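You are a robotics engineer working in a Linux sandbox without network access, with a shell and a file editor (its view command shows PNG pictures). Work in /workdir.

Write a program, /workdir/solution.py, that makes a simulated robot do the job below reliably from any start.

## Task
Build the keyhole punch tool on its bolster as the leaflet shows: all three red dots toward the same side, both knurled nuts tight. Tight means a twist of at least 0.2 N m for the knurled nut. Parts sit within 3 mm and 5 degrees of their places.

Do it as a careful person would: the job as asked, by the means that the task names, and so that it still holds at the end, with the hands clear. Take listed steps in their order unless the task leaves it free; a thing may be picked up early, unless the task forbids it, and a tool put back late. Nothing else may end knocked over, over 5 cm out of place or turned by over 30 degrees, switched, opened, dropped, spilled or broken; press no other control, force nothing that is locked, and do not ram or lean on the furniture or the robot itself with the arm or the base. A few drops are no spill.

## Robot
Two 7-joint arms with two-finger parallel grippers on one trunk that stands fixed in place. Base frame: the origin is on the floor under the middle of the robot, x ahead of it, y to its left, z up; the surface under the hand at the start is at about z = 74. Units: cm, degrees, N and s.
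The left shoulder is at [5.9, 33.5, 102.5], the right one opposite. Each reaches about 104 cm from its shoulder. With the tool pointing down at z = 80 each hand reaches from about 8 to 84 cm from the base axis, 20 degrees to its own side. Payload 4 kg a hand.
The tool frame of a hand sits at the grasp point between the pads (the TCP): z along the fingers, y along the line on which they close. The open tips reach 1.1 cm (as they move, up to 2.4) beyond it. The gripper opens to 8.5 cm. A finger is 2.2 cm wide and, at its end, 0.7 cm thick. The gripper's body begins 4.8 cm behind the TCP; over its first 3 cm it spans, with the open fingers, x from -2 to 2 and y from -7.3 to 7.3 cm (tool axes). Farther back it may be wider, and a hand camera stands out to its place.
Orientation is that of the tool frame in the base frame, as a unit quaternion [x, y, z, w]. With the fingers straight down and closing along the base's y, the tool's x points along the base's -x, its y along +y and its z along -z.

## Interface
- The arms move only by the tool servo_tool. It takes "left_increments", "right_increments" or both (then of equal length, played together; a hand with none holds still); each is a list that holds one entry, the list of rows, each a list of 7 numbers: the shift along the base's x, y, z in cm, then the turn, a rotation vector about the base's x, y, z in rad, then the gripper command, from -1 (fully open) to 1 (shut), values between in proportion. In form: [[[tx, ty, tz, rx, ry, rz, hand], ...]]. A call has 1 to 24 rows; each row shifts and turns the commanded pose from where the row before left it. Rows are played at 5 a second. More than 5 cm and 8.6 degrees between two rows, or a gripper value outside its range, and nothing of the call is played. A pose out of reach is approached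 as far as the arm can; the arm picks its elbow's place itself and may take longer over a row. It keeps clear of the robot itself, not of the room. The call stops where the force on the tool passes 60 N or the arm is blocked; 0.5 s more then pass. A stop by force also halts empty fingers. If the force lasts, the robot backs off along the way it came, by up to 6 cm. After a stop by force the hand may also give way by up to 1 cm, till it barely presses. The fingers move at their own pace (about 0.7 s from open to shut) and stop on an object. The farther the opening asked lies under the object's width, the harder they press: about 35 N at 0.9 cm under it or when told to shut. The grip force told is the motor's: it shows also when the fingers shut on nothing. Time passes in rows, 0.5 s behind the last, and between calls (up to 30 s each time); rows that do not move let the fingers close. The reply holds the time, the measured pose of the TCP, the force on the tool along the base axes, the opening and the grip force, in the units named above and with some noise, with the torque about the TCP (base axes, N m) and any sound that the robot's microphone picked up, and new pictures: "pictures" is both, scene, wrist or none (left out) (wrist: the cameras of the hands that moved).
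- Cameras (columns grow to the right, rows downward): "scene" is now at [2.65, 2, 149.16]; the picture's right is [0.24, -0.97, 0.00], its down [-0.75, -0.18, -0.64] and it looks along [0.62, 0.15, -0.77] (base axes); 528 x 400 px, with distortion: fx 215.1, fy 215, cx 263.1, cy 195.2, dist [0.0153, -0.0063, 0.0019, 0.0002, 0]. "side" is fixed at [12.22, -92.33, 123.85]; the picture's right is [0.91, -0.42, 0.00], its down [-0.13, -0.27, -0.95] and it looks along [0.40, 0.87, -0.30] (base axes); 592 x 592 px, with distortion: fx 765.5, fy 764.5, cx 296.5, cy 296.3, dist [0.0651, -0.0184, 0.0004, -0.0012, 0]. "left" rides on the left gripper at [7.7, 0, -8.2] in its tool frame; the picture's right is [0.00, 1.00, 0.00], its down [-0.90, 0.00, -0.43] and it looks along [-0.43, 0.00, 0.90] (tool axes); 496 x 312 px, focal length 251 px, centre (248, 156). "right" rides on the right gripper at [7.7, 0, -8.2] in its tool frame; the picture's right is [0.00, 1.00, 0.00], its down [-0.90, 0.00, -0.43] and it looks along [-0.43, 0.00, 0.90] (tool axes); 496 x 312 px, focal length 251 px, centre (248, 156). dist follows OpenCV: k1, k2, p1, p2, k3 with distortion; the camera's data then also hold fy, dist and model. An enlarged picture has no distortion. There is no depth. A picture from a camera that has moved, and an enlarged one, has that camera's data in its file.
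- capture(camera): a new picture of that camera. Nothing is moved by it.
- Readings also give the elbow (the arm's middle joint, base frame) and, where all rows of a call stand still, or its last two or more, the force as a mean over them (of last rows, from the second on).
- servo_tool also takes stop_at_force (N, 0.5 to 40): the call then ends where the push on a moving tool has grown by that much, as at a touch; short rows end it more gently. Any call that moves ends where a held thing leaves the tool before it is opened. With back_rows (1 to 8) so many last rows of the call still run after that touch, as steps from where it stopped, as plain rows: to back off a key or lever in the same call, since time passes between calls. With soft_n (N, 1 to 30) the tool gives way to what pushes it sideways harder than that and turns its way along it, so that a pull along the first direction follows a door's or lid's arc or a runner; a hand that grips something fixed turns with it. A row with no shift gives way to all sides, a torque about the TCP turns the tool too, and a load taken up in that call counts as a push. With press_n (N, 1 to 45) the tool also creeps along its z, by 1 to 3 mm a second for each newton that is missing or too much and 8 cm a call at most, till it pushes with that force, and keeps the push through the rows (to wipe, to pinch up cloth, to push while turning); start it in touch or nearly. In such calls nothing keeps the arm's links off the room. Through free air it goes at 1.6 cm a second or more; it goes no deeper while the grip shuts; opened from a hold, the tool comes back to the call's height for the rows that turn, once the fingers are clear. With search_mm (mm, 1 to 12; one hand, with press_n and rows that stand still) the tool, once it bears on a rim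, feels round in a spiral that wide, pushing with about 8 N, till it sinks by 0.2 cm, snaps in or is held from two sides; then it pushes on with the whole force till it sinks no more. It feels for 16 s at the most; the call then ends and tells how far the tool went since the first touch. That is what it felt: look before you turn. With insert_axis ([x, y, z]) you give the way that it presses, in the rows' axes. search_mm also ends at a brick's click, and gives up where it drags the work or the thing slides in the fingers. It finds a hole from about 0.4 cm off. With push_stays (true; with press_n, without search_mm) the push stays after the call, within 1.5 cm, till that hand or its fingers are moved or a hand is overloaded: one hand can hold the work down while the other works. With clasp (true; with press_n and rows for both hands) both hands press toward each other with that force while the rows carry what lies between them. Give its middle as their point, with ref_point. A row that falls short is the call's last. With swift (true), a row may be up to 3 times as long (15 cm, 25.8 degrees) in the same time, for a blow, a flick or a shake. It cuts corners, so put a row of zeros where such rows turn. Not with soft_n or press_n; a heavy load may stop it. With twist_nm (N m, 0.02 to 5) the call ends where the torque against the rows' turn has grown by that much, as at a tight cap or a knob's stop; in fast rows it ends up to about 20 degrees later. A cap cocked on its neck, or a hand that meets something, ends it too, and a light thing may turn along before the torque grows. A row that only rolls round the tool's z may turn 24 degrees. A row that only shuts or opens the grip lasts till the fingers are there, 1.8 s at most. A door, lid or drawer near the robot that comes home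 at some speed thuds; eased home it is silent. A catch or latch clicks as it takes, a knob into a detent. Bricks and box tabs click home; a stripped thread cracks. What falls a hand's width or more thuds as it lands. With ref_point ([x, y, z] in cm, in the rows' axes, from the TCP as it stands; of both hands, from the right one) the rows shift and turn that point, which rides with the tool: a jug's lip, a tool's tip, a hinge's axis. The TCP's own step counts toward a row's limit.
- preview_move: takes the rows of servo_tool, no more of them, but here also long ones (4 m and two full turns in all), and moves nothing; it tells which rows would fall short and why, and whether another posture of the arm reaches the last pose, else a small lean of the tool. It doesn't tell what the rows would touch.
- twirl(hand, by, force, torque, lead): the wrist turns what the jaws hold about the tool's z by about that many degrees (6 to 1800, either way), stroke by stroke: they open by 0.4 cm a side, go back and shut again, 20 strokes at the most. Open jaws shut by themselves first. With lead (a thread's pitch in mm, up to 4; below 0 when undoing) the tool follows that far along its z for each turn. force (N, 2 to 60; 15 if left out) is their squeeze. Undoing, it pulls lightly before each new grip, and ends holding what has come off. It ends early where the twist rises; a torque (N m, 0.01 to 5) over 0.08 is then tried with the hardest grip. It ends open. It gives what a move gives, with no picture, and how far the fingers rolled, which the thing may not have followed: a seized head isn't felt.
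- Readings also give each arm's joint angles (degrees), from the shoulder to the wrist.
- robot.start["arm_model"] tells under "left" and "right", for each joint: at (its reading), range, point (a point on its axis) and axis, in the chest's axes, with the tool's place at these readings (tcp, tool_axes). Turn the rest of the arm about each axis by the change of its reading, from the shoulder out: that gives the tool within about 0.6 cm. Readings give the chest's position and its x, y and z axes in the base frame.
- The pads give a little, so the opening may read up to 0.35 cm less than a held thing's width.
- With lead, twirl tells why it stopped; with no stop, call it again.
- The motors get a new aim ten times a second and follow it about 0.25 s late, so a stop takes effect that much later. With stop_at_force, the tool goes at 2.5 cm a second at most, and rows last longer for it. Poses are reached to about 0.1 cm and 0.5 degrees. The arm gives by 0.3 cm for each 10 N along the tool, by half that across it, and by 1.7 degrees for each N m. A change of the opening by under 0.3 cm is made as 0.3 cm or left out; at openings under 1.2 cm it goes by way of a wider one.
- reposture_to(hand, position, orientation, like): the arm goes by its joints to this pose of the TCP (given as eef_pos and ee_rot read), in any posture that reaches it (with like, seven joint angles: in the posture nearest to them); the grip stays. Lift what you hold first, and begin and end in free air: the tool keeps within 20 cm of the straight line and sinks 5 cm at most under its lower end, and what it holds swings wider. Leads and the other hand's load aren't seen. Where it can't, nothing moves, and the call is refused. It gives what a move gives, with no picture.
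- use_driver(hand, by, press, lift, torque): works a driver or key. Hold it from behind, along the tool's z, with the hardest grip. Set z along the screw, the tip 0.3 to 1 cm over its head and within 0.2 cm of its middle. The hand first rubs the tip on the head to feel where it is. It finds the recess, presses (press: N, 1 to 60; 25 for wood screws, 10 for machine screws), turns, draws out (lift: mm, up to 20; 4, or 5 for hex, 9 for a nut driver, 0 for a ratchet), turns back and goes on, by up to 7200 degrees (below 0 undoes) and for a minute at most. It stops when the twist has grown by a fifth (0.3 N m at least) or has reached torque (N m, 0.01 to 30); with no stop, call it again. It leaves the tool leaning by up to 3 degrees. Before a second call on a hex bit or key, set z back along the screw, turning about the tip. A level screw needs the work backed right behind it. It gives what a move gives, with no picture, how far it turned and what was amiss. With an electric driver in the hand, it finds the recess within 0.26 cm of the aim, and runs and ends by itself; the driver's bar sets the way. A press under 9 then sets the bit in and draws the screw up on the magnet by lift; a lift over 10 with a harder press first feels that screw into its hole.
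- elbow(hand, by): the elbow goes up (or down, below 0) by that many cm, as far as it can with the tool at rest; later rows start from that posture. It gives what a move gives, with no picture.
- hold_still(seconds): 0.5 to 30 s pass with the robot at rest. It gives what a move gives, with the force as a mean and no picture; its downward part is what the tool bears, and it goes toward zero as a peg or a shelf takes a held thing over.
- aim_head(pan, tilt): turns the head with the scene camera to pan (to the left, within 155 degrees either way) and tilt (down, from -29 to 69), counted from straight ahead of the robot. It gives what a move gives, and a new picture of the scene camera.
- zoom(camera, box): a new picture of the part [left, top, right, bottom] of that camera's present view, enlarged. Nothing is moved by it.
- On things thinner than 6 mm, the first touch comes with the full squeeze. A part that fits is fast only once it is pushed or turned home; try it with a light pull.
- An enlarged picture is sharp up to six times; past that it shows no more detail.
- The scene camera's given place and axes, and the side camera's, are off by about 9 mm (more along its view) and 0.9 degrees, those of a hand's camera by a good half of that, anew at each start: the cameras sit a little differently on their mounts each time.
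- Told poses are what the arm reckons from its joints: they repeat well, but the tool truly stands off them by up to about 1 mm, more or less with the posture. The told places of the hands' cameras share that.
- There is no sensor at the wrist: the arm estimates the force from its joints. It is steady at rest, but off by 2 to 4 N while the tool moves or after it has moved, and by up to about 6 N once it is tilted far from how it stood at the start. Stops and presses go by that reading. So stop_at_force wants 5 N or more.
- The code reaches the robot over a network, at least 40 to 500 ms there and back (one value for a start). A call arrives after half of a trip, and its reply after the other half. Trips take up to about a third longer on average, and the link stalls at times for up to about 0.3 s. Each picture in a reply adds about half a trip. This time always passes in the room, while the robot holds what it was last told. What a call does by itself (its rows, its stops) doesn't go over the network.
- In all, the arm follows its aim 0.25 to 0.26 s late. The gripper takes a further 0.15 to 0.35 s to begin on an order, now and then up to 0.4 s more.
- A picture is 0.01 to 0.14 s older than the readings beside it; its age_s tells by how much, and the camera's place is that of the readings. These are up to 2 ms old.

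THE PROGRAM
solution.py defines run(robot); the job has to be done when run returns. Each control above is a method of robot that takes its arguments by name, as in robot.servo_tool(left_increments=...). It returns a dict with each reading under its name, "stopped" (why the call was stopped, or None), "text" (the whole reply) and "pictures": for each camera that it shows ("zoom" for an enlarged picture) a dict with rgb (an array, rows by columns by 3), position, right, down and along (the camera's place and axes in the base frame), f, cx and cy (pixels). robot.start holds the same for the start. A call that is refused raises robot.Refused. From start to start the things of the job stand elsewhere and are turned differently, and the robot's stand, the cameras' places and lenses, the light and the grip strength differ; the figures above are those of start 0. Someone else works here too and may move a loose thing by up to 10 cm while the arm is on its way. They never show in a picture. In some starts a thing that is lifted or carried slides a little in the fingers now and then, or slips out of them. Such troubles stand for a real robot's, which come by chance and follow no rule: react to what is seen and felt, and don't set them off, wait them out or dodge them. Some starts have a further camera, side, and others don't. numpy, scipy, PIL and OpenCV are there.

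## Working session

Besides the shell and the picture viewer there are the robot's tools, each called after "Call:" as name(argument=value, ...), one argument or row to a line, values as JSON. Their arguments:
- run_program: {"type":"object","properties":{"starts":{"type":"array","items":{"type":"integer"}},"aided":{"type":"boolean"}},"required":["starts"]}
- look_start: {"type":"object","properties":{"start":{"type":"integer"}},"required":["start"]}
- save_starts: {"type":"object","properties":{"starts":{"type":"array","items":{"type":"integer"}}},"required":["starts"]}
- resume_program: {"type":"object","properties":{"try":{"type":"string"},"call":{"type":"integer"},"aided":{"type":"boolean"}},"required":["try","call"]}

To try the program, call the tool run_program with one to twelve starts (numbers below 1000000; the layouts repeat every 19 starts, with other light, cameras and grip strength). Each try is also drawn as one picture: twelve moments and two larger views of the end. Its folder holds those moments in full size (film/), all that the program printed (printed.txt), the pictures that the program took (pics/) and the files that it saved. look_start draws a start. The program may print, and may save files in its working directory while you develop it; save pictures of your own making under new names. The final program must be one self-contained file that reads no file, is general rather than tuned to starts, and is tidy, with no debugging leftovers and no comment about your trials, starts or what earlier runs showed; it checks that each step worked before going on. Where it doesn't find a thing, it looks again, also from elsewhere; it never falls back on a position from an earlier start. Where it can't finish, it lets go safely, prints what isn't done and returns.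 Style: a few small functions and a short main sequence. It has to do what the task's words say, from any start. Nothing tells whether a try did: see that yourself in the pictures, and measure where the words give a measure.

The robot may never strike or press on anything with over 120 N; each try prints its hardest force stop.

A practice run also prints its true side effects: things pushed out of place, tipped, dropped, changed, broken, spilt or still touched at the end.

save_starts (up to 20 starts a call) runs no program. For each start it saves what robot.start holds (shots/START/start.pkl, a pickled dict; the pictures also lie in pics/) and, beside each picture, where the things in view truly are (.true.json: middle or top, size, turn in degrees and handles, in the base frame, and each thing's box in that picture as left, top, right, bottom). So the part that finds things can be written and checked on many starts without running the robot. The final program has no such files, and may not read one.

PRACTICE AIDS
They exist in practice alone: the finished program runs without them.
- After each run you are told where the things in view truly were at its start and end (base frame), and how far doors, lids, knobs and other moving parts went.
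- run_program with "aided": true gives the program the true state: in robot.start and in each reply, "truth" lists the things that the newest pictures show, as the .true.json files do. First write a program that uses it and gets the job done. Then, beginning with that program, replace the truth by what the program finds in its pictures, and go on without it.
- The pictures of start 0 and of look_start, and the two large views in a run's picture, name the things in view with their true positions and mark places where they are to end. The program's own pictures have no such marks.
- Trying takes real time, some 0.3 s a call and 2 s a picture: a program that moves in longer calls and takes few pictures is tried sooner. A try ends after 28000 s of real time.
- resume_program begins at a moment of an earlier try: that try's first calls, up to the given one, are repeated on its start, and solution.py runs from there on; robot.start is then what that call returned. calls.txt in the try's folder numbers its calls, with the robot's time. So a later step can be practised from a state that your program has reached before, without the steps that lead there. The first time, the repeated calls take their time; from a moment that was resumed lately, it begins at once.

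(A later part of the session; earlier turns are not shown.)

```bash
cd /workdir && sed -n 1151,1695p solution.py
```

```text
                cell.things.append(Thing(kind, pose))


def survey(cell):
    """Finds the fixed things, calibrates the cameras on the bolster and finds the parts."""
    for arm in cell.arms:
        arm.unwind()
    whole, tiles = overview(cell)
    cell.bolster = find_fixture(tiles, BOLSTER, shift(58, 0, BENCH), 35)
    cell.things = [cell.bolster, find_leaflet(whole, cell.bolster)]
    for arm in cell.arms:
        make_way(cell, arm)
        calibrate_hand(cell, arm)
    calibrate_head(cell, tiles)
    whole, tiles = overview(cell)
    cell.tray = find_fixture(tiles, TRAY, shift(58, 0, BENCH), 50)
    cell.things = [cell.bolster, cell.tray, find_leaflet(whole, cell.bolster)]
    take_stock(cell, tiles)
    cell.first_look, cell.last_had = yellowness(tiles), cell.bolster.place + 1.5 * Z


# ---------------------------------------------------------------- searching for a part that has gone


def strays(cell, kind):
    """The spots at which the head camera sees something of the part's colour that was not there at first."""
    tiles = overview(cell)[1]
    sign = 1 if kind.colour == "brass" else -1
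    now, first = sign * yellowness(tiles), sign * cell.first_look
    change = np.nan_to_num(now - np.maximum(first, np.nanmedian(first)))
    for thing in cell.besides(cell.tray):
        change.flat[hidden(BENCH_GRID.reshape(-1, 3), tiles[0].eye, thing.kind.solids, thing.pose, 0.4)] = 0
    change = ndimage.gaussian_filter(np.maximum(change, 0), 1.5)
    peaks = (change == ndimage.maximum_filter(change, 41)) & (change > 2.5)
    return BENCH_GRID[peaks][np.argsort(-change[peaks])[:4]]


def likely_spots(cell, kind):
    """Where to look: where the part was last had, then where the bench has changed, then all over it."""
    yield cell.last_had
    yield from strays(cell, kind)
    yield from sorted(BENCH_GRID[20::45, 25::45].reshape(-1, 3), key=lambda spot: length(spot - cell.last_had))


def look_round(cell, spot, radius, rolls):
    """Views of the spot from several sides, by the hand that is nearer to it."""
    arm = min(cell.arms, key=lambda arm: length(spot - arm.shoulder))
    make_way(cell, arm)
    arm.opening = FULL_OPENING
    out, height, views = (spot - arm.shoulder)[:2], radius + 5, []
    lean = np.degrees(np.arcsin(np.clip((length(out) - 62) / (WRIST_BACK + height), 0, 0.7)))
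    for roll in rolls:
        lowest = shift(*spot) @ turn(Z, bearing(out)) @ turn(Y, -lean) @ shift(z=height) @ turn(Z, roll) @ DOWN
        for pose in (above(lowest, rise) for rise in range(0, 12, 2)):
            if strain(arm, pose, 0) < np.inf and gaps(gripper(FULL_OPENING), pose, cell.things).min() > 2:
                travel(arm, pose, cell.things)
                views.append(arm.look(spot[None], radius + 1))
                break
    return views


def lying_guesses(cell, views, kind, spot, radius):
    """The likeliest poses near the spot in which the part rests, any side up, on the bench or on other things."""
    floors = {BENCH} | {round(t.place[2] + t.kind.face, 1) for t in cell.things if t.kind.radius > 5 and upright(t.pose)
                        and t.kind.solids[0].side_gap(apply(inverse(t.pose), spot)) < radius + kind.size}
    near, alone, together = cell.near(spot, radius + kind.size + 4), [], []
    for view, way, floor in itertools.product(views, tipped(kind, (0, 45, *kind.tumbles)), floors):
        for pose in rough_matches([view], kind, resting(kind, way, [*spot[:2], floor]), radius, 4):
            if gaps(kind, pose, near).min() > -1.3:
                alone.append((judge([view], kind, pose, near, (6,), ASKEW)[1], pose, unit(view.eye - pose[:3, 3])))
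                together.append((judge(views, kind, pose, near, (6,), ASKEW)[1] * odds(views, kind, pose, near), pose))
    return [pose for _, pose in sorted(together, key=FIRST)[-8:]] + [
        shift(*nearer * ray) @ pose for _, pose, ray in sorted(alone, key=FIRST)[-12:] for nearer in (-1.2, 0, 1.2)]


def lodged_guesses(kind, hollow):
    """The poses in which the part is wholly or partly in a seat or socket, or cocked in its mouth."""
    mouth = above(hollow.pose, hollow.depth - 0.6)
    poses = [above(hollow.pose, height) for height in np.arange(0, hollow.depth + 0.5, 0.6)]
    poses += [turned_over(kind, mouth, turn(Z, side)[:3, 0], angle)
              for side in range(0, 360, 45) for angle in (30, 55) if kind.size < 2.3]
    return [way for pose in poses for way in both_ways(kind, pose)]


def odds(views, kind, pose, near, hollows=()):
    """How likely the part is to be in this pose, by the room and the support that it has there and by its colour."""
    offsets = [apply(inverse(hollow.pose) @ pose, kind.middle) - kind.middle for hollow in hollows]
    lodged = any(length(offset[:2]) < 0.7 and offset[2] > -0.25 - THREAD * (kind is NUT) for offset in offsets)
    if not lodged and overlaps(kind, pose, near):
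        return 0.0
    floats = gaps(kind, pose, [thing for thing in near if thing.kind is not LEAFLET]).min() > 0.45
    if floats or not colour_fits(views, kind, pose, near):
        return 0.65
    return 1.2 if kind.colour == "grey" and kind.radius < 5 and amid_wood(views, kind, pose, ()) else 1.0


def right_way_up(views, kind, pose, others):
    """Of the pose and its twins, which are turned over but look much the same, the one that explains most edges."""
    def evidence(match):
        return (match[1] - FAIR) * sum(len(outline(kind, match[0], view.eye, 0.1)) for view in views)

    twins = [pose] + [turned_over(kind, pose, axis, 180) for axis in (X, Y, Z)]
    return max((judge(views, kind, twin, others) for twin in twins), key=evidence)


def inspect(cell, kind, spot, radius, rolls):
    """How the part might lie within radius of the spot, best match first. Its neighbours are measured anew."""
    views = look_round(cell, spot, radius + kind.size, rolls)
    if len(views) < 2:
        return []
    near, found = cell.near(spot, radius + kind.size + 4), []
    for part in set(near) & set(cell.loose()):
        pose, share = judge(views, part.kind, part.pose, cell.besides(part), (12, 6, 3))
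        part.pose = pose if share > 0.6 else part.pose
    for view in views:
        explain(view, near)
    hollows = sockets(cell, kind, cell.things) + [cell.goal(seat) for seat in cell.free_seats() if seat.kind is kind]
    hollows = [hollow for hollow in hollows if abs(hollow.pose[:3, 3] - spot)[:2].max() < radius + 1]
    guesses = lying_guesses(cell, views, kind, spot, radius) + sum((lodged_guesses(kind, h) for h in hollows), [])
    for guess, (spread, likelihood) in itertools.product(guesses, ((LEVEL, 1), (ASKEW, 0.93))):
        pose, share = judge(views, kind, guess, near, (12, 6, 3), spread)
        found.append((pose, share * likelihood * odds(views, kind, pose, near, hollows)))
    found.sort(key=lambda match: -match[1])
    if found and 180 in kind.tumbles:
        found[0] = right_way_up(views, kind, found[0][0], near)[0], found[0][1]
    return found


def search(cell, kind):
    """Looks for a part with the hands' cameras, first widely, then closely at what resembles it.

    A poor match, or one that has led nowhere before, is only believed once the likelier spots showed nothing better.
    """
    tried, best = [], (None, 0)
    for count, spot in enumerate(likely_spots(cell, kind)):
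        for guess, likeness in inspect(cell, kind, spot, 8, (110, 250)):
            middle = apply(guess, kind.middle)
            if likeness > max(FAIR, best[1] - 0.12) and all(length(middle - other) > 1.5 for other in tried):
                tried.append(middle)
                doubt = 0.8 ** max(0, sum(length(middle - other) < 0.7 for other in cell.finds) - 1)
                closer = inspect(cell, kind, middle, 2, (300, 180, 60))
                best = best_of([best] + [(pose, share * doubt) for pose, share in closer])
        if best[1] > max(FAIR + 0.02, SURE - 0.05 * count):
            cell.finds.append(apply(best[0], kind.middle))
            return Thing(kind, best[0])
    raise Stuck(f"a {kind.name} is not to be found")


# ---------------------------------------------------------------- handling

TIGHT = 0.2   # N m
KNURL = 1.22  # radius of a nut's rim


def look_closely(cell, part, plan):
    """Brings the open fingers just over the part and measures its pose from there."""
    arm, kind, others = plan.arm, part.kind, cell.besides(part)
    make_way(cell, arm)
    arm.opening = FULL_OPENING
    travel(arm, backed(plan.start @ plan.grasp, 8), cell.things)
    view = arm.look(apply(plan.start, kind.hull), 2.5)
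    pose, share = best_of(judge([view], kind, pose, others)
                          for pose in [plan.start] + scan([view], kind, plan.start, 1.5, 10, 0.06, 3))
    if share > FAIR:
        arm.opening = plan.opening
        arm.move(backed(pose @ plan.grasp, 4))
        view = arm.look(apply(pose, kind.hull))
        pose, share = judge([view], kind, pose, others, spread=(0.2, 0.2, 0.03, 0.2, 0.2, 2))
    if share <= FAIR:
        raise Trouble(f"the {kind.name} is not where it was seen")
    part.pose = pose


def feel_down(arm, goal, beyond=0.0):
    """Lowers the tool gently until it bears on something; tells whether it got down to goal."""
    for _ in range(2):
        arm.move(above(goal, -beyond), 0.4, stop_at_force=8)
        if arm.pose[2, 3] < goal[2, 3] + 0.2:
            return True
    return False


def pick(cell, part, plan):
    """Takes the part and lifts it a little."""
    arm = plan.arm
    look_closely(cell, part, plan)
    grasp = part.pose @ plan.grasp
    if not feel_down(arm, grasp):
        raise Trouble(f"the fingers met something beside the {part.kind.name}")
    arm.grip(plan.width - 1)
    if abs(arm.width - plan.width) > 0.4:
        raise Trouble(f"the fingers missed the {part.kind.name}")
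    off = (inverse(arm.pose) @ grasp)[:3, 3]
    arm.load = Thing(part.kind, shift(off[0], 0, off[2]) @ inverse(plan.grasp))
    arm.move(above(arm.aim, 3.5), 1)


def correction(arm, things, around, others):
    """The small move that lays the things, as one body, on what the hand sees around these points."""
    view, pivot = arm.look(around, 4), shift(*around.mean(0))

    def match(x, y):
        def moved(step):
            return shift(x, y) @ pivot @ nudge(step) @ inverse(pivot)

        step, share = fit(lambda s: [(view, view.pose, t.kind, moved(s) @ t.pose) for t in things],
                          (0.2, 0.2, 0.05, 0.1, 0.1, 0.7), (10, 5, 3), [t for t in others if t not in things])
        return moved(step), share - 0.1 * np.hypot(x, y)

    move, share = best_of(match(x, y) for x, y in [(0, 0), *itertools.product(pair(0.2), repeat=2)])
    return move if share > 0.3 else np.eye(4)


def held_pose(view, kind, expected, tool):
    """Where the held part is: as expected, slid down, or swung about the pads, if that fits clearly better."""
    pads = shift(*apply(tool, 1.8 * Z)) @ turn(Z, bearing(tool[:3, 1]) - 90)

    def shown(pose):
        return max(1, len(Trace(view, view.pose, kind, pose, (), 1).points))

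    def match(guess, spread, handicap):
        pose, share = refine([view], kind, guess, spread, (8, 5, 3), pivot=pads)
        return pose, share * min(1, shown(pose) / shown(expected)) - handicap

    kept = match(expected, (0.1, 0.04, 0.04, 0.4, 0.7, 0.4), 0)
    slid = best_of(match(above(expected, -drop), (0.02, 0.04, 0.3, 0.4, 0.7, 0.4), 0.05) for drop in (0.3, 0.6, 0.9))
    swung = best_of(match(pads @ shift(x, 0, z) @ turn(Y, pitch) @ inverse(pads) @ expected,
                          (0.15, 0.04, 0.15, 0.4, 8, 0.4), 0.1)
                    for x, z, pitch in itertools.product((-0.3, 0, 0.3), (-0.3, 0, 0.3), (-10, 0, 10)))
    return best_of([kept, slid, swung])[0]


def measure_load(arm):
    """Finds how the part sits in the fingers by now."""
    kind = arm.load.kind
    view = arm.look(apply(arm.pose @ arm.load.pose, kind.hull), 0.8)
    pose = held_pose(view, kind, arm.pose @ arm.load.pose, arm.pose)
    arm.load.pose = inverse(arm.pose) @ pose
    return Thing(kind, pose)


def work_in(arm, goal, depth):
    """Slides the load into its seat, feeling round for the opening where it catches; tells whether it is home."""
    arm.move(above(goal, depth + 0.4), 1, stop_at_force=10)
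    if feel_down(arm, goal, 0.3):
        return True
    for circle in (2, 4) if depth else ():
        arm.play([arm.aim] * 3, press_n=12, search_mm=circle, insert_axis=[0, 0, -1])
        if arm.pose[2, 3] < goal[2, 3] + 0.25:
            break
    return arm.pose[2, 3] < goal[2, 3] + 0.45


def let_go(arm, rise):
    arm.load = None
    arm.grip(min(max(arm.width + 0.8, arm.opening), FULL_OPENING))
    arm.move(backed(arm.aim, rise), 1.5)


def put(cell, arm, part, goal):
    """Sets the held part down at the goal and lets go; tells whether it got there."""
    others = cell.besides(part)
    for _ in range(3):
        travel(arm, above(goal.pose @ inverse(arm.load.pose), goal.depth + 2), others)
        load, target = measure_load(arm), goal.pose
        if goal.base:
            target = correction(arm, [goal.base], apply(target, part.kind.hull), others + [load]) @ target
        tool = target @ inverse(arm.load.pose)
        if work_in(arm, tool, goal.depth):
            part.pose = target
            let_go(arm, max(goal.depth, part.kind.height) + 3)
            return True
        arm.move(above(arm.aim, tool[2, 3] + goal.depth + 2 - arm.aim[2, 3]), 1)
    return False


def put_back(cell, arm, part):
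    """Empties the hand after a mishap and lifts it clear."""
    with suppress(Trouble):
        if arm.load:
            sunk = gaps(part.kind, part.pose, cell.things).min() < -0.5
            if put(cell, arm, part, Goal(part.pose, 2.5 * sunk)):
                return
            feel_down(arm, part.pose @ inverse(arm.load.pose))
    let_go(arm, 6)


def transfer(cell, part, plan):
    """Moves the part as planned. If it does not go in, it is put back; after any mishap its place is forgotten."""
    try:
        pick(cell, part, plan)
        if not put(cell, plan.arm, part, plan.goal):
            raise Trouble(f"the {part.kind.name} does not go into its place")
    except (Trouble, cell.robot.Refused):
        cell.forget(part, part.pose if plan.arm.load else plan.arm.pose)
        put_back(cell, plan.arm, part)
        raise
    if part.kind in PLATES and not upright(part.pose):
        cell.forget(part, part.pose)
    elif not plan.goal.base:
        part.pose = resting(part.kind, part.pose, [*apply(part.pose, part.kind.middle)[:2], BENCH])


def stations(cell, part, angle, drop=0.0):
    """Groups of goals at which the part, tipped by this angle, can be left for a while; the handiest first."""
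    kind, others, groups = part.kind, cell.besides(part), []
    spots = np.array([(x, y, BENCH + drop) for x in (43, 50, 57, 64) for y in range(-35, 36, 7)])
    room = np.min([gap_to(spots + Z, thing.kind.solids, thing.pose) for thing in others], 0)
    yaws = range(0, 360 if angle % 180 else kind.period or 1, 45)
    for spot in spots[np.argsort(0.1 * length(spots[:, :2] - HANDY) - np.minimum(room, 9))]:
        poses = [resting(kind, turn(Z, yaw) @ way, spot) for yaw in yaws for way in tipped(kind, [angle])]
        goals = [Goal(pose) for pose in poses if all(gaps(kind, pose, others)[1:] > 2.5)]
        groups += [goals] * bool(goals)
        if len(groups) == 4:
            break
    return [sockets(cell, kind, others)] * (kind in TRAY_HOLES and not angle) + groups


def relay(cell, part, goals):
    """The move to the goals or, if no hand can do that at once, to a free place on the way; None if there is none."""
    kind = part.kind
    plan = partial(plan_move, cell.arms, kind, things=cell.besides(part))
    direct = goals and plan(part.pose, goals)
    if direct:
        return direct
    angle = min((0, *kind.tumbles), key=lambda angle: abs(np.cos(np.radians(angle)) - part.pose[2, 2]))
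    for group in stations(cell, part, angle):
        detours = [plan(part.pose, [goal]) for goal in group] if plan(part.pose, group) else []
        for detour in sorted(filter(None, detours), key=lambda detour: detour.cost):
            if not goals or plan(detour.goal.pose, goals):
                return detour
    return None


def next_move(cell, part, goals):
    """The next move on the part's way to the goals, or None; without goals, one that merely sets it aside.

    A tumbled part is first stood up, a quarter turn at a time. A plate is leant over so far that it settles flat.
    """
    if upright(part.pose) or not goals:
        return relay(cell, part, goals)
    if part.kind in TRAY_HOLES:
        holes, *free = stations(cell, part, 0)
        return holes and relay(cell, part, holes) or relay(cell, part, sum(free, []))
    angle = 90 if part.pose[2, 2] < -0.7 else 45 * (part.kind in PLATES)
    return relay(cell, part, sum(stations(cell, part, angle, 0.4 * (part.kind not in PLATES)), []))


def blockers(cell, part):
    """The loose parts that keep the fingers from the part."""
    plan = plan_pick(cell.arms, part.kind, part.pose, set(cell.things) - set(cell.loose()))
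    return [other for other in cell.loose()
            if plan and other is not part and crowding(plan.start @ plan.grasp, plan.opening, [other]) == np.inf]


def drag(cell, part):
    """Draws a part that cannot be gripped where it lies a little into the open; it is then looked for anew."""
    cell.forget(part, part.pose)
    for way in ways_out(cell.arms, part, cell.things, cell.drags):
        cost, arm, tool = plan_drag(cell.arms, part, way, cell.things)
        if cost < np.inf:
            cell.drags += [apply(part.pose, part.kind.middle) + share * way for share in (0, 1)]
            make_way(cell, arm)
            arm.opening = 0
            travel(arm, above(tool, 4), cell.things + [part])
            if feel_down(arm, above(tool, 0.2)):
                arm.stroke(way, 10)
            arm.move(above(arm.aim, 3), 1.5)
            return


def sits(kind, pose, goal):
    """Whether a part in this pose is home at the goal."""
    offsets = (apply(pose, kind.hull) - apply(home, kind.hull) for home in alike(kind, goal.pose))
    return any(length(off[:, :2]).max() < 0.45 and off[:, 2].max() < 0.25 for off in offsets)


def check_seated(cell, arm, part, goal):
    """Looks whether the part sits in its place; if that is not plain, it will be looked for."""
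    others = cell.besides(part)
    view = arm.look(apply(part.pose, part.kind.hull), 1)
    pose, share = judge([view], part.kind, part.pose, others, spread=(0.15, 0.15, 0.03, 0.3, 0.3, 1))
    if share < (FAIR if part.kind.radius > 5 else SURE) or not sits(part.kind, pose, goal):
        cell.forget(part, part.pose)
        raise Trouble(f"the {part.kind.name} does not sit in its place")
    part.pose, part.seat = goal.pose, goal.seat


def advance(cell, seat):
    """Makes the next move toward filling the seat; what lies loose on the bolster comes first."""
    for kind in HOLDS:
        while cell.missing(kind):
            cell.things.append(search(cell, kind))
    goal, bolster = cell.goal(seat), cell.bolster
    parts = sorted((part for part in cell.loose() if part.kind is seat.kind),
                   key=lambda part: part.place @ (bolster.place - goal.pose[:3, 3]))
    for part in parts:
        if sits(part.kind, part.pose, goal):
            part.pose, part.seat = above(goal.pose, min(0, part.place[2] - goal.pose[2, 3])), seat
            return
    astray = [part for part in cell.loose() if BOLSTER.solids[0].side_gap(apply(inverse(bolster.pose), part.place)) < 0]
    wanted = astray or parts
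    for part in itertools.chain(wanted, (other for part in wanted for other in blockers(cell, part))):
        plan = next_move(cell, part, [goal] * (part in parts))
        if plan:
            transfer(cell, part, plan)
            if plan.goal.seat:
                check_seated(cell, plan.arm, part, plan.goal)
            return
    drag(cell, wanted[0])


def slack(cell, nut):
    """How far the nut still has to go down its thread."""
    return max(0.0, float(nut.place[2] - cell.goal(nut.seat).pose[2, 3]) + THREAD)


def hover(cell, part):
    """Brings the open fingers plumb over a fitted part; returns the arm and the tool's pose for gripping it."""
    plan = plan_pick(cell.arms, part.kind, part.pose, cell.besides(part), tilts=[0])
    if not plan:
        raise Stuck(f"no hand can get at the {part.kind.name}")
    arm, tool = plan.arm, plan.start @ plan.grasp
    make_way(cell, arm)
    arm.opening = plan.opening
    travel(arm, above(tool, part.kind.height + 4), cell.things)
    return arm, tool


def straddle(arm, tool, part):
    """Lowers the open fingers round the part."""
    if not feel_down(arm, tool):
        let_go(arm, 6)
        raise Trouble(f"the fingers met something beside the {part.kind.name}")


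def screw_down(cell, nut, beyond, squeeze):
    """Turns the nut till it stops, by its slack and this angle at most; returns the arm, which waits over it."""
    arm, tool = hover(cell, nut)
    tool = correction(arm, [nut, cell.goal(nut.seat).base], apply(nut.pose, NUT.hull), cell.things) @ tool
    straddle(arm, tool, nut)
    limit, turned, stopped = 360 * slack(cell, nut) / PITCH + beyond, 0, None
    while turned < limit - 10 and not stopped:
        reply = cell.robot.twirl(hand=arm.side, by=min(limit - turned, 1800), lead=10 * PITCH, force=squeeze,
                                 torque=2 * TIGHT)
        arm.read(reply)
        turned, stopped = turned + max(reply["fingers rolled"], 10), reply["stopped"]
    arm.aim, arm.opening = arm.pose, max(arm.width, arm.opening)
    arm.move(above(arm.aim, 3), 1.5)
    arm.move(arm.aim @ turn(Z, -arm.roll_sense * arm.joints[-1]))
    arm.play(arm.sweep(arm.aim, above(tool, 3)))
    nut.pose = above(nut.pose, -min(turned / 360 * PITCH, slack(cell, nut)))
    if slack(cell, nut) > 0.25 or "nothing" in str(stopped):
        cell.forget(nut, nut.pose)
        raise Trouble(f"a nut could not be screwed down ({stopped})")
    return arm


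def thumb(arm, nut):
    """Turns the nut on like a thumb: the shut finger tips press on its rim and stroke along it, ever harder.

    That twists more than a grip can. The force against a stroke tells the twist; two strokes have to reach it.
    """
    rim = shift(*nut.place) @ turn(Z, bearing(arm.shoulder - nut.place)) @ shift(KNURL, 0, NUT.height) @ turn(Y, 16)
    start, way = rim @ shift(0.1, 0.7, tip_reach(0)) @ turn(Z, 90) @ DOWN, -rim[:3, 1]
    arm.grip(0)
    arm.play(arm.sweep(arm.aim, above(start, 3)))
    felt = [(0, 0)]
    for reach in (2.1, 2.4, 2.7, 3) * 3:
        arm.move(above(start, 1))
        pose, force = arm.stroke(reach * way, 43)
        felt.append((-force @ way * KNURL / 100, (pose - start)[:3, 3] @ rim[:3, 2]))
        twist, proud = sorted(felt)[-2]
        if twist > 1.5 * TIGHT:
            break
    arm.move(above(start, 5))
    if proud > 0.25:
        nut.pose = above(nut.pose, min(proud, THREAD))
        raise Trouble("a nut is not down yet")
    if twist < TIGHT:
        raise Trouble("a nut does not get tight")
    print(f"A nut is tight, at about {twist:.2f} N m.")


def tighten(cell):
    """Runs both nuts down, so that the shank plate stays level, and then tightens them."""
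    nuts = [thing for thing in cell.things if thing.kind is NUT and thing not in cell.tight]
    cell.square = False
    for nut in nuts:
        if slack(cell, nut) > PITCH:
            screw_down(cell, nut, 0, 15)
    for nut in reversed(nuts):
        thumb(screw_down(cell, nut, 540, 60), nut)
        cell.tight.append(nut)


def square_up(cell):
    """Looks whether the punch plate is in the middle of its play on the pillars; if not, it is moved there."""
    plate = next(thing for thing in cell.things if thing.kind is PUNCH_PLATE)
    arm, tool = hover(cell, plate)
    points = apply(plate.pose, plate.kind.hull)
    actual, wanted = (correction(arm, [thing], points, cell.things) for thing in (plate, cell.bolster))
    cell.square = length(apply(actual, points) - apply(wanted, points)).max() < 0.16
    if not cell.square:
        straddle(arm, actual @ tool, plate)
        arm.grip(HOLDS[PUNCH_PLATE][0].width - 1)
        goal = wanted @ inverse(actual) @ arm.pose
        for _ in range(3):
            arm.move(goal @ inverse(arm.pose) @ arm.aim)
        let_go(arm, 9)


# ---------------------------------------------------------------- the job


def open_steps(cell):
    """What is still to do, in the leaflet's order, as pairs of a name and a function."""
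    return ([("finding the parts", survey)] * (cell.first_look is None)
            + [("fitting a " + seat.kind.name, partial(advance, seat=seat)) for seat in cell.free_seats()]
            + [("centring the punch plate", square_up)] * (not cell.square)
            + [("tightening the nuts", tighten)] * (len(cell.tight) < 2))


def build(cell):
    """Works at the first open step until none is left; after a mishap it tries again."""
    tries = Counter()
    while steps := open_steps(cell):
        name, step = steps[0]
        tries[name, len(steps)] += 1
        if tries[name, len(steps)] > 12:
            raise Stuck(f"{name} does not succeed")
        try:
            step(cell)
        except (Trouble, cell.robot.Refused) as mishap:
            print(f"Trying again, as {mishap}.")


def run(robot):
    cell = Cell(robot)
    try:
        build(cell)
    except (Stuck, robot.Refused) as reason:
        print(f"Stopped, as {reason}. Not done: {', '.join(name for name, _ in open_steps(cell))}.")
    with suppress(Stuck, robot.Refused):
        make_way(cell)
```

Call:
run_program(
  starts=[77,78,79,80,81,82,84,85,86,87],
  aided=false,
)

```text
start 77: the program ran to its end; ended at 1452 s after 424 calls; force stops 0; side effects: none; picture: runs/047_start77/film.png
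truly, at the start (base frame, cm): keyhole die middle [59.3, -25.2, 77.9], turned -90.0 degrees; keyhole punch middle [48.0, -28.7, 76.5], turned 175.0 degrees; stripper plate middle [41.4, 14.5, 74.4], turned -25.0 degrees; punch plate middle [60.5, 29.5, 75.9], turned -78.0 degrees; shank plate middle [71.4, 25.0, 75.9], turned 69.0 degrees; guide pillar middle [73.7, -13.6, 79.0], turned -90.0 degrees; round die middle [59.3, -13.6, 77.9], turned -90.0 degrees; stock guide middle [48.8, -3.2, 74.5], turned -82.0 degrees; die spring middle [66.5, -13.6, 78.3], turned -90.0 degrees; round punch middle [86.5, -30.7, 76.5], turned 90.0 degrees; guide pillar middle [73.7, -19.4, 79.0], turned -90.0 degrees; round die middle [59.3, -19.4, 77.9], turned -90.0 degrees; stock guide middle [77.6, 5.5, 74.5], turned 92.0 degrees; die spring middle [66.5, -19.4, 78.3], turned -90.0 degrees; round punch middle [52.6, -12.7, 76.5], turned 153.0 degrees; knurled nut middle [59.3, -31.0, 77.4], turned -90.0 degrees
truly, at the end (base frame, cm): keyhole die middle [63.0, 4.6, 76.5], turned -90.0 degrees; keyhole punch middle [63.0, 4.6, 80.9], turned -90.0 degrees; stripper plate middle [63.0, 4.6, 78.3], turned -90.0 degrees; punch plate middle [63.0, 4.6, 83.6], turned -90.0 degrees; shank plate middle [63.0, 4.5, 85.3], turned 90.0 degrees; guide pillar middle [63.0, 12.8, 79.1], turned -56.0 degrees; round die middle [63.0, 7.7, 76.5], turned -15.0 degrees; stock guide middle [63.0, -0.7, 77.3], turned -90.0 degrees; die spring middle [63.0, 12.8, 80.2], turned -60.0 degrees; round punch middle [63.0, 1.3, 80.9], turned -178.0 degrees; guide pillar middle [63.0, -3.6, 79.1], turned -79.0 degrees; round die middle [63.0, 1.3, 76.5], turned -15.0 degrees; stock guide middle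 [63.0, 9.8, 77.3], turned 90.0 degrees; die spring middle [63.1, -3.6, 80.2], turned -76.0 degrees; round punch middle [63.0, 7.7, 80.9], turned 124.0 degrees; knurled nut middle [63.0, -0.6, 84.8], turned -83.0 degrees
A nut is tight, at about 0.31 N m.
A nut is tight, at about 0.25 N m.

start 78: the program ran to its end; ended at 1333 s after 423 calls; force stops 0; side effects: none; picture: runs/047_start78/film.png
truly, at the start (base frame, cm): keyhole die middle [55.1, -35.9, 77.9], turned -88.0 degrees; keyhole punch middle [41.8, -30.5, 76.5], turned 13.0 degrees; stripper plate middle [42.5, 12.8, 74.4], turned -101.0 degrees; punch plate middle [55.8, 24.0, 75.9], turned -81.0 degrees; shank plate middle [67.8, 15.7, 75.9], turned 178.0 degrees; guide pillar middle [69.1, -23.8, 79.0], turned -88.0 degrees; round die middle [54.7, -24.3, 77.9], turned -88.0 degrees; stock guide middle [44.9, -4.8, 74.5], turned -78.0 degrees; die spring middle [61.9, -24.1, 78.3], turned -88.0 degrees; round punch middle [73.8, -15.4, 76.5], turned 100.0 degrees; guide pillar middle [69.3, -29.6, 79.0], turned -88.0 degrees; round die middle [54.9, -30.1, 77.9], turned -88.0 degrees; stock guide middle [66.4, 8.2, 74.5], turned -91.0 degrees; die spring middle [62.1, -29.9, 78.3], turned -88.0 degrees; round punch middle [43.9, -15.6, 76.5], turned 8.0 degrees; knurled nut middle [55.3, -41.7, 77.4], turned -88.0 degrees
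truly, at the end (base frame, cm): keyhole die middle [58.0, -5.5, 76.5], turned -90.0 degrees; keyhole punch middle [58.0, -5.4, 80.9], turned -90.0 degrees; stripper plate middle [58.0, -5.4, 78.3], turned -90.0 degrees; punch plate middle [58.0, -5.4, 83.6], turned -90.0 degrees; shank plate middle [58.0, -5.4, 85.3], turned 90.0 degrees; guide pillar middle [58.0, 2.8, 79.1], turned -56.0 degrees; round die middle [58.0, -2.3, 76.5], turned -15.0 degrees; stock guide middle [58.0, -10.6, 77.3], turned -90.0 degrees; die spring middle [58.1, 2.8, 80.2], turned -60.0 degrees; round punch middle [58.0, -2.3, 80.9], turned 161.0 degrees; guide pillar middle [58.0, -13.6, 79.1], turned -79.0 degrees; round die middle [58.0, -8.7, 76.5], turned 0.0 degrees; stock guide middle [58.0, -0.2, 77.3], turned -90.0 degrees; die spring middle [58.0, -13.5, 80.2], turned -76.0 degrees; round punch middle [58.0, -8.7, 80.9], turned 54.0 degrees; knurled nut middle [58.0, -10.6, 84.8], turned -84.0 degrees
A nut is tight, at about 0.33 N m.
A nut is tight, at about 0.30 N m.

start 79: the program ran to its end; ended at 1485 s after 435 calls; force stops 0; side effects: none; picture: runs/047_start79/film.png
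truly, at the start (base frame, cm): keyhole die middle [51.6, -25.3, 77.9], turned -100.0 degrees; keyhole punch middle [38.6, -13.1, 76.5], turned -12.0 degrees; stripper plate middle [34.9, 28.7, 74.4], turned 33.0 degrees; punch plate middle [58.2, 27.7, 75.9], turned -88.0 degrees; shank plate middle [74.4, 27.1, 75.9], turned 130.0 degrees; guide pillar middle [67.8, -16.4, 79.0], turned -100.0 degrees; round die middle [53.7, -13.9, 77.9], turned -100.0 degrees; stock guide middle [75.9, -11.6, 74.5], turned -12.0 degrees; die spring middle [60.8, -15.1, 78.3], turned -100.0 degrees; round punch middle [44.6, -4.1, 76.5], turned -138.0 degrees; guide pillar middle [66.8, -22.1, 79.0], turned -100.0 degrees; round die middle [52.6, -19.6, 77.9], turned -100.0 degrees; stock guide middle [71.0, 9.8, 74.5], turned 72.0 degrees; die spring middle [59.7, -20.8, 78.3], turned -100.0 degrees; round punch middle [81.2, -29.7, 76.5], turned 60.0 degrees; knurled nut middle [50.6, -31.0, 77.4], turned -100.0 degrees
truly, at the end (base frame, cm): keyhole die middle [58.0, 4.5, 76.5], turned -90.0 degrees; keyhole punch middle [57.9, 4.6, 80.9], turned -90.0 degrees; stripper plate middle [58.0, 4.6, 78.3], turned -90.0 degrees; punch plate middle [57.9, 4.6, 83.6], turned -90.0 degrees; shank plate middle [57.9, 4.5, 85.3], turned 90.0 degrees; guide pillar middle [57.9, 12.8, 79.1], turned -79.0 degrees; round die middle [58.0, 7.7, 76.5], turned -30.0 degrees; stock guide middle [58.0, -0.7, 77.3], turned 90.0 degrees; die spring middle [58.0, 12.8, 80.2], turned -75.0 degrees; round punch middle [57.9, 7.7, 80.9], turned -168.0 degrees; guide pillar middle [58.0, -3.6, 79.1], turned -79.0 degrees; round die middle [58.0, 1.3, 76.5], turned -30.0 degrees; stock guide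 middle [58.0, 9.7, 77.3], turned 90.0 degrees; die spring middle [58.0, -3.6, 80.2], turned -90.0 degrees; round punch middle [57.9, 1.3, 80.9], turned 150.0 degrees; knurled nut middle [57.9, -0.6, 84.8], turned -87.0 degrees
A nut is tight, at about 0.30 N m.
A nut is tight, at about 0.30 N m.

start 80: the program ran to its end; ended at 1901 s after 560 calls; force stops 0; side effects: none; picture: runs/047_start80/film.png
truly, at the start (base frame, cm): keyhole die middle [54.9, -20.6, 77.9], turned -97.0 degrees; keyhole punch middle [83.8, -14.2, 76.5], turned -116.0 degrees; stripper plate middle [47.0, 33.0, 74.4], turned 121.0 degrees; punch plate middle [61.8, 32.6, 75.9], turned 105.0 degrees; shank plate middle [75.9, 44.7, 75.9], turned -97.0 degrees; guide pillar middle [70.5, -10.8, 79.0], turned -97.0 degrees; round die middle [56.2, -9.1, 77.9], turned -97.0 degrees; stock guide middle [73.6, 28.5, 74.5], turned 144.0 degrees; die spring middle [63.4, -9.9, 78.3], turned -97.0 degrees; round punch middle [42.8, -2.5, 76.5], turned -18.0 degrees; guide pillar middle [69.9, -16.5, 79.0], turned -97.0 degrees; round die middle [55.6, -14.9, 77.9], turned -97.0 degrees; stock guide middle [70.5, 9.2, 74.5], turned -45.0 degrees; die spring middle [62.7, -15.7, 78.3], turned -97.0 degrees; round punch middle [38.7, -12.7, 76.5], turned 119.0 degrees; knurled nut middle [54.2, -26.4, 77.4], turned -97.0 degrees
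truly, at the end (base frame, cm): keyhole die middle [58.0, 9.5, 76.5], turned -90.0 degrees; keyhole punch middle [58.0, 9.5, 80.9], turned -90.0 degrees; stripper plate middle [58.1, 9.6, 78.3], turned 90.0 degrees; punch plate middle [58.0, 9.5, 83.6], turned 90.0 degrees; shank plate middle [58.0, 9.5, 85.3], turned -90.0 degrees; guide pillar middle [58.1, 17.7, 79.1], turned -79.0 degrees; round die middle [58.0, 12.7, 76.5], turned -150.0 degrees; stock guide middle [58.0, 14.7, 77.3], turned 90.0 degrees; die spring middle [58.1, 17.8, 80.2], turned -75.0 degrees; round punch middle [58.0, 12.8, 80.9], turned -48.0 degrees; guide pillar middle [58.0, 1.3, 79.1], turned -79.0 degrees; round die middle [58.0, 6.3, 76.5], turned -89.0 degrees; stock guide middle [58.0, 4.3, 77.3], turned -90.0 degrees; die spring middle [58.1, 1.4, 80.2], turned -90.0 degrees; round punch middle [58.0, 6.4, 80.9], turned 104.0 degrees; knurled nut middle [58.0, 4.3, 84.8], turned -83.0 degrees
Trying again, as the fingers missed the round die.
Trying again, as the keyhole punch does not go into its place.
A nut is tight, at about 0.29 N m.
A nut is tight, at about 0.31 N m.

start 81: the program ran to its end; ended at 1409 s after 420 calls; force stops 0; side effects: none; picture: runs/047_start81/film.png
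truly, at the start (base frame, cm): keyhole die middle [56.9, -24.2, 77.9], turned -83.0 degrees; keyhole punch middle [42.3, -21.5, 76.5], turned 68.0 degrees; stripper plate middle [35.3, 22.3, 74.4], turned -55.0 degrees; punch plate middle [52.4, 29.0, 75.9], turned -120.0 degrees; shank plate middle [67.2, 21.8, 75.9], turned 112.0 degrees; guide pillar middle [69.8, -11.0, 79.0], turned -83.0 degrees; round die middle [55.5, -12.7, 77.9], turned -83.0 degrees; stock guide middle [75.3, 9.4, 74.5], turned 33.0 degrees; die spring middle [62.6, -11.9, 78.3], turned -83.0 degrees; round punch middle [47.1, -22.8, 76.5], turned 150.0 degrees; guide pillar middle [70.5, -16.8, 79.0], turned -83.0 degrees; round die middle [56.2, -18.5, 77.9], turned -83.0 degrees; stock guide middle [44.1, -0.2, 74.5], turned 175.0 degrees; die spring middle [63.3, -17.6, 78.3], turned -83.0 degrees; round punch middle [75.5, -0.8, 76.5], turned -1.0 degrees; knurled nut middle [57.6, -30.0, 77.4], turned -83.0 degrees
truly, at the end (base frame, cm): keyhole die middle [58.0, 4.5, 76.5], turned -90.0 degrees; keyhole punch middle [58.0, 4.6, 80.9], turned -90.0 degrees; stripper plate middle [58.0, 4.6, 78.3], turned -90.0 degrees; punch plate middle [57.9, 4.6, 83.6], turned 90.0 degrees; shank plate middle [57.9, 4.6, 85.3], turned 91.0 degrees; guide pillar middle [58.0, 12.8, 79.1], turned -56.0 degrees; round die middle [58.0, 7.7, 76.5], turned -15.0 degrees; stock guide middle [58.0, 9.7, 77.3], turned -90.0 degrees; die spring middle [58.0, 12.8, 80.2], turned -60.0 degrees; round punch middle [57.9, 1.3, 80.9], turned -149.0 degrees; guide pillar middle [58.0, -3.6, 79.1], turned -56.0 degrees; round die middle [58.0, 1.3, 76.5], turned -15.0 degrees; stock guide middle [58.0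, -0.7, 77.3], turned 90.0 degrees; die spring middle [58.0, -3.5, 80.2], turned -75.0 degrees; round punch middle [57.9, 7.7, 80.9], turned 44.0 degrees; knurled nut middle [58.0, -0.6, 84.8], turned -76.0 degrees
A nut is tight, at about 0.28 N m.
A nut is tight, at about 0.32 N m.

start 82: the program ran to its end; ended at 1562 s after 468 calls; force stops 0; side effects: none; picture: runs/047_start82/film.png
truly, at the start (base frame, cm): keyhole die middle [53.4, -24.7, 77.9], turned -92.0 degrees; keyhole punch middle [70.1, -1.2, 76.5], turned 71.0 degrees; stripper plate middle [52.4, 32.9, 74.4], turned 94.0 degrees; punch plate middle [66.3, 31.7, 75.9], turned -65.0 degrees; shank plate middle [43.1, 16.0, 75.9], turned 3.0 degrees; guide pillar middle [68.1, -13.6, 79.0], turned -92.0 degrees; round die middle [53.7, -13.1, 77.9], turned -92.0 degrees; stock guide middle [71.7, 13.0, 74.5], turned 2.0 degrees; die spring middle [60.9, -13.3, 78.3], turned -92.0 degrees; round punch middle [78.6, -23.8, 76.5], turned 76.0 degrees; guide pillar middle [67.9, -19.4, 79.0], turned -92.0 degrees; round die middle [53.5, -18.9, 77.9], turned -92.0 degrees; stock guide middle [39.4, 1.7, 74.5], turned -28.0 degrees; die spring middle [60.7, -19.1, 78.3], turned -92.0 degrees; round punch middle [79.2, -19.8, 76.5], turned 118.0 degrees; knurled nut middle [53.2, -30.5, 77.4], turned -92.0 degrees
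truly, at the end (base frame, cm): keyhole die middle [58.0, 4.6, 76.5], turned -90.0 degrees; keyhole punch middle [58.0, 4.6, 80.9], turned -90.0 degrees; stripper plate middle [58.0, 4.6, 78.3], turned 90.0 degrees; punch plate middle [58.0, 4.6, 83.6], turned -90.0 degrees; shank plate middle [57.9, 4.5, 85.3], turned -90.0 degrees; guide pillar middle [58.0, 12.8, 79.1], turned -56.0 degrees; round die middle [58.0, 7.7, 76.5], turned -30.0 degrees; stock guide middle [58.0, -0.7, 77.3], turned 90.0 degrees; die spring middle [58.0, 12.8, 80.2], turned -61.0 degrees; round punch middle [57.9, 1.4, 80.9], turned 151.0 degrees; guide pillar middle [58.0, -3.6, 79.1], turned -79.0 degrees; round die middle [58.0, 1.3, 76.5], turned -15.0 degrees; stock guide middle [58.0, 9.7, 77.3], turned -90.0 degrees; die spring middle [58.1, -3.6, 80.2], turned -75.0 degrees; round punch middle [57.9, 7.8, 80.9], turned 178.0 degrees; knurled nut middle [58.0, -0.6, 84.8], turned -98.0 degrees
Trying again, as the stock guide slipped out of the fingers.
A nut is tight, at about 0.32 N m.
A nut is tight, at about 0.29 N m.

start 84: the program ran to its end; ended at 2183 s after 641 calls; force stops 0; side effects: none; picture: runs/047_start84/film.png
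truly, at the start (base frame, cm): keyhole die middle [58.4, -15.8, 77.9], turned -88.0 degrees; keyhole punch middle [43.0, 6.3, 76.5], turned -95.0 degrees; stripper plate middle [53.3, 44.4, 74.4], turned -7.0 degrees; punch plate middle [72.2, 16.8, 75.9], turned 100.0 degrees; shank plate middle [77.1, 41.0, 75.9], turned -9.0 degrees; guide pillar middle [72.4, -3.8, 79.0], turned -88.0 degrees; round die middle [58.0, -4.2, 77.9], turned -88.0 degrees; stock guide middle [43.2, 16.6, 74.5], turned -124.0 degrees; die spring middle [65.2, -4.0, 78.3], turned -88.0 degrees; round punch middle [49.7, -15.2, 76.5], turned 9.0 degrees; guide pillar middle [72.6, -9.6, 79.0], turned -88.0 degrees; round die middle [58.2, -10.0, 77.9], turned -88.0 degrees; stock guide middle [78.5, 18.1, 74.5], turned 1.0 degrees; die spring middle [65.4, -9.8, 78.3], turned -88.0 degrees; round punch middle [49.7, 8.3, 76.5], turned -172.0 degrees; knurled nut middle [58.5, -21.6, 77.4], turned -88.0 degrees
truly, at the end (base frame, cm): keyhole die middle [58.0, 14.5, 76.5], turned -90.0 degrees; keyhole punch middle [58.0, 14.6, 80.9], turned -90.0 degrees; stripper plate middle [58.1, 14.6, 78.3], turned -90.0 degrees; punch plate middle [58.0, 14.6, 83.6], turned 90.0 degrees; shank plate middle [57.9, 14.6, 85.3], turned -90.0 degrees; guide pillar middle [58.0, 22.8, 79.1], turned -79.0 degrees; round die middle [58.0, 17.7, 76.5], turned -135.0 degrees; stock guide middle [58.0, 9.3, 77.3], turned -90.0 degrees; die spring middle [58.1, 22.8, 80.2], turned -75.0 degrees; round punch middle [57.9, 11.4, 80.9], turned -22.0 degrees; guide pillar middle [58.0, 6.4, 79.1], turned -79.0 degrees; round die middle [58.0, 11.3, 76.5], turned -136.0 degrees; stock guide middle [58.0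, 19.8, 77.3], turned -90.0 degrees; die spring middle [58.1, 6.4, 80.2], turned -75.0 degrees; round punch middle [57.9, 17.8, 80.9], turned 142.0 degrees; knurled nut middle [58.0, 9.4, 84.8], turned -74.0 degrees
Trying again, as the keyhole die slipped out of the fingers.
Trying again, as the arm was held up on its way.
Trying again, as the arm was held up on its way.
Trying again, as the stock guide slipped out of the fingers.
Trying again, as the stock guide slipped out of the fingers.
A nut is tight, at about 0.33 N m.
A nut is tight, at about 0.31 N m.

start 85: the program ran to its end; ended at 1372 s after 407 calls; force stops 0; side effects: none; picture: runs/047_start85/film.png
truly, at the start (base frame, cm): keyhole die middle [59.0, -25.7, 77.9], turned -88.0 degrees; keyhole punch middle [42.0, -24.9, 76.5], turned 84.0 degrees; stripper plate middle [36.4, 24.4, 74.4], turned 48.0 degrees; punch plate middle [53.2, 32.9, 75.9], turned -63.0 degrees; shank plate middle [77.3, 38.6, 75.9], turned -149.0 degrees; guide pillar middle [73.0, -13.7, 79.0], turned -88.0 degrees; round die middle [58.6, -14.1, 77.9], turned -88.0 degrees; stock guide middle [66.9, 7.3, 74.5], turned 165.0 degrees; die spring middle [65.8, -13.9, 78.3], turned -88.0 degrees; round punch middle [69.6, -34.7, 76.5], turned 78.0 degrees; guide pillar middle [73.2, -19.5, 79.0], turned -88.0 degrees; round die middle [58.8, -19.9, 77.9], turned -88.0 degrees; stock guide middle [73.1, -1.9, 74.5], turned -18.0 degrees; die spring middle [66.0, -19.7, 78.3], turned -88.0 degrees; round punch middle [78.6, 0.3, 76.5], turned -29.0 degrees; knurled nut middle [59.1, -31.5, 77.4], turned -88.0 degrees
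truly, at the end (base frame, cm): keyhole die middle [58.0, 4.5, 76.5], turned -90.0 degrees; keyhole punch middle [58.0, 4.7, 80.9], turned -90.0 degrees; stripper plate middle [58.0, 4.6, 78.3], turned 90.0 degrees; punch plate middle [57.9, 4.7, 83.6], turned -90.0 degrees; shank plate middle [57.9, 4.6, 85.3], turned 90.0 degrees; guide pillar middle [58.0, 12.8, 79.1], turned -56.0 degrees; round die middle [58.0, 7.7, 76.5], turned -15.0 degrees; stock guide middle [58.0, 9.7, 77.3], turned 90.0 degrees; die spring middle [58.0, 12.9, 80.2], turned -61.0 degrees; round punch middle [58.0, 1.4, 80.9], turned 153.0 degrees; guide pillar middle [58.0, -3.6, 79.1], turned -79.0 degrees; round die middle [58.0, 1.3, 76.5], turned -15.0 degrees; stock guide middle [58.0, -0.7, 77.3], turned -90.0 degrees; die spring middle [58.0, -3.5, 80.2], turned -74.0 degrees; round punch middle [57.9, 7.8, 80.9], turned 16.0 degrees; knurled nut middle [58.0, -0.5, 84.8], turned -75.0 degrees
A nut is tight, at about 0.31 N m.
A nut is tight, at about 0.26 N m.

start 86: the program ran to its end; ended at 1402 s after 429 calls; force stops 0; side effects: none; picture: runs/047_start86/film.png
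truly, at the start (base frame, cm): keyhole die middle [56.5, -17.7, 77.9], turned -91.0 degrees; keyhole punch middle [52.0, -20.6, 76.5], turned 2.0 degrees; stripper plate middle [48.9, 34.5, 74.4], turned -135.0 degrees; punch plate middle [69.8, 34.8, 75.9], turned 42.0 degrees; shank plate middle [47.9, 16.0, 75.9], turned 151.0 degrees; guide pillar middle [71.0, -6.2, 79.0], turned -91.0 degrees; round die middle [56.6, -6.1, 77.9], turned -91.0 degrees; stock guide middle [44.4, 6.2, 74.5], turned 52.0 degrees; die spring middle [63.8, -6.2, 78.3], turned -91.0 degrees; round punch middle [79.7, 7.9, 76.5], turned -159.0 degrees; guide pillar middle [70.9, -12.0, 79.0], turned -91.0 degrees; round die middle [56.5, -11.9, 77.9], turned -91.0 degrees; stock guide middle [84.3, -23.8, 74.5], turned 66.0 degrees; die spring middle [63.7, -12.0, 78.3], turned -91.0 degrees; round punch middle [45.8, -10.5, 76.5], turned -126.0 degrees; knurled nut middle [56.4, -23.5, 77.4], turned -91.0 degrees
truly, at the end (base frame, cm): keyhole die middle [63.0, 9.5, 76.5], turned -90.0 degrees; keyhole punch middle [63.0, 9.6, 80.9], turned -90.0 degrees; stripper plate middle [63.0, 9.6, 78.3], turned 90.0 degrees; punch plate middle [63.0, 9.6, 83.6], turned -90.0 degrees; shank plate middle [63.0, 9.6, 85.3], turned 90.0 degrees; guide pillar middle [63.0, 17.8, 79.1], turned -79.0 degrees; round die middle [63.0, 12.7, 76.5], turned -150.0 degrees; stock guide middle [63.0, 14.7, 77.3], turned 90.0 degrees; die spring middle [63.1, 17.8, 80.2], turned -74.0 degrees; round punch middle [62.9, 12.8, 80.9], turned 125.0 degrees; guide pillar middle [63.0, 1.4, 79.1], turned -79.0 degrees; round die middle [63.0, 6.3, 76.5], turned -135.0 degrees; stock guide middle [63.0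, 4.3, 77.3], turned 90.0 degrees; die spring middle [63.1, 1.4, 80.2], turned -75.0 degrees; round punch middle [62.9, 6.4, 80.9], turned -155.0 degrees; knurled nut middle [63.0, 4.4, 84.8], turned -84.0 degrees
Trying again, as the stock guide slipped out of the fingers.
A nut is tight, at about 0.30 N m.
A nut is tight, at about 0.31 N m.

start 87: the program ran to its end; ended at 1601 s after 501 calls; force stops 0; side effects: none; picture: runs/047_start87/film.png
truly, at the start (base frame, cm): keyhole die middle [56.2, -32.8, 77.9], turned -88.0 degrees; keyhole punch middle [81.4, 2.6, 76.5], turned 154.0 degrees; stripper plate middle [43.4, 14.9, 74.4], turned -142.0 degrees; punch plate middle [74.2, 27.7, 75.9], turned -116.0 degrees; shank plate middle [60.8, 21.3, 75.9], turned -67.0 degrees; guide pillar middle [70.2, -20.7, 79.0], turned -88.0 degrees; round die middle [55.8, -21.2, 77.9], turned -88.0 degrees; stock guide middle [80.7, -17.4, 74.5], turned 146.0 degrees; die spring middle [63.0, -20.9, 78.3], turned -88.0 degrees; round punch middle [46.3, -24.9, 76.5], turned 93.0 degrees; guide pillar middle [70.4, -26.5, 79.0], turned -88.0 degrees; round die middle [56.0, -27.0, 77.9], turned -88.0 degrees; stock guide middle [73.6, -2.6, 74.5], turned -23.0 degrees; die spring middle [63.2, -26.7, 78.3], turned -88.0 degrees; round punch middle [82.2, -2.5, 76.5], turned 10.0 degrees; knurled nut middle [56.4, -38.6, 77.4], turned -88.0 degrees
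truly, at the end (base frame, cm): keyhole die middle [63.0, -0.5, 76.5], turned -90.0 degrees; keyhole punch middle [63.0, -0.4, 80.9], turned -90.0 degrees; stripper plate middle [63.0, -0.4, 78.3], turned -90.0 degrees; punch plate middle [63.0, -0.4, 83.6], turned 90.0 degrees; shank plate middle [62.9, -0.4, 85.3], turned -90.0 degrees; guide pillar middle [63.0, 7.8, 79.1], turned -79.0 degrees; round die middle [63.0, 2.7, 76.5], turned -15.0 degrees; stock guide middle [63.0, -5.6, 77.3], turned -90.0 degrees; die spring middle [63.1, 7.8, 80.2], turned -75.0 degrees; round punch middle [63.0, -3.7, 80.9], turned 152.0 degrees; guide pillar middle [63.0, -8.6, 79.1], turned -56.0 degrees; round die middle [63.0, -3.7, 76.5], turned -83.0 degrees; stock guide middle [63.0, 4.7, 77.3], turned 90.0 degrees; die spring middle [63.1, -8.6, 80.2], turned -60.0 degrees; round punch middle [62.9, 2.7, 80.9], turned 71.0 degrees; knurled nut middle [63.0, -5.6, 84.8], turned -79.0 degrees
Trying again, as the round die slipped out of the fingers.
Trying again, as the stripper plate is not where it was seen.
Trying again, as the die spring slipped out of the fingers.
A nut is tight, at about 0.33 N m.
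A nut is tight, at about 0.32 N m.
```

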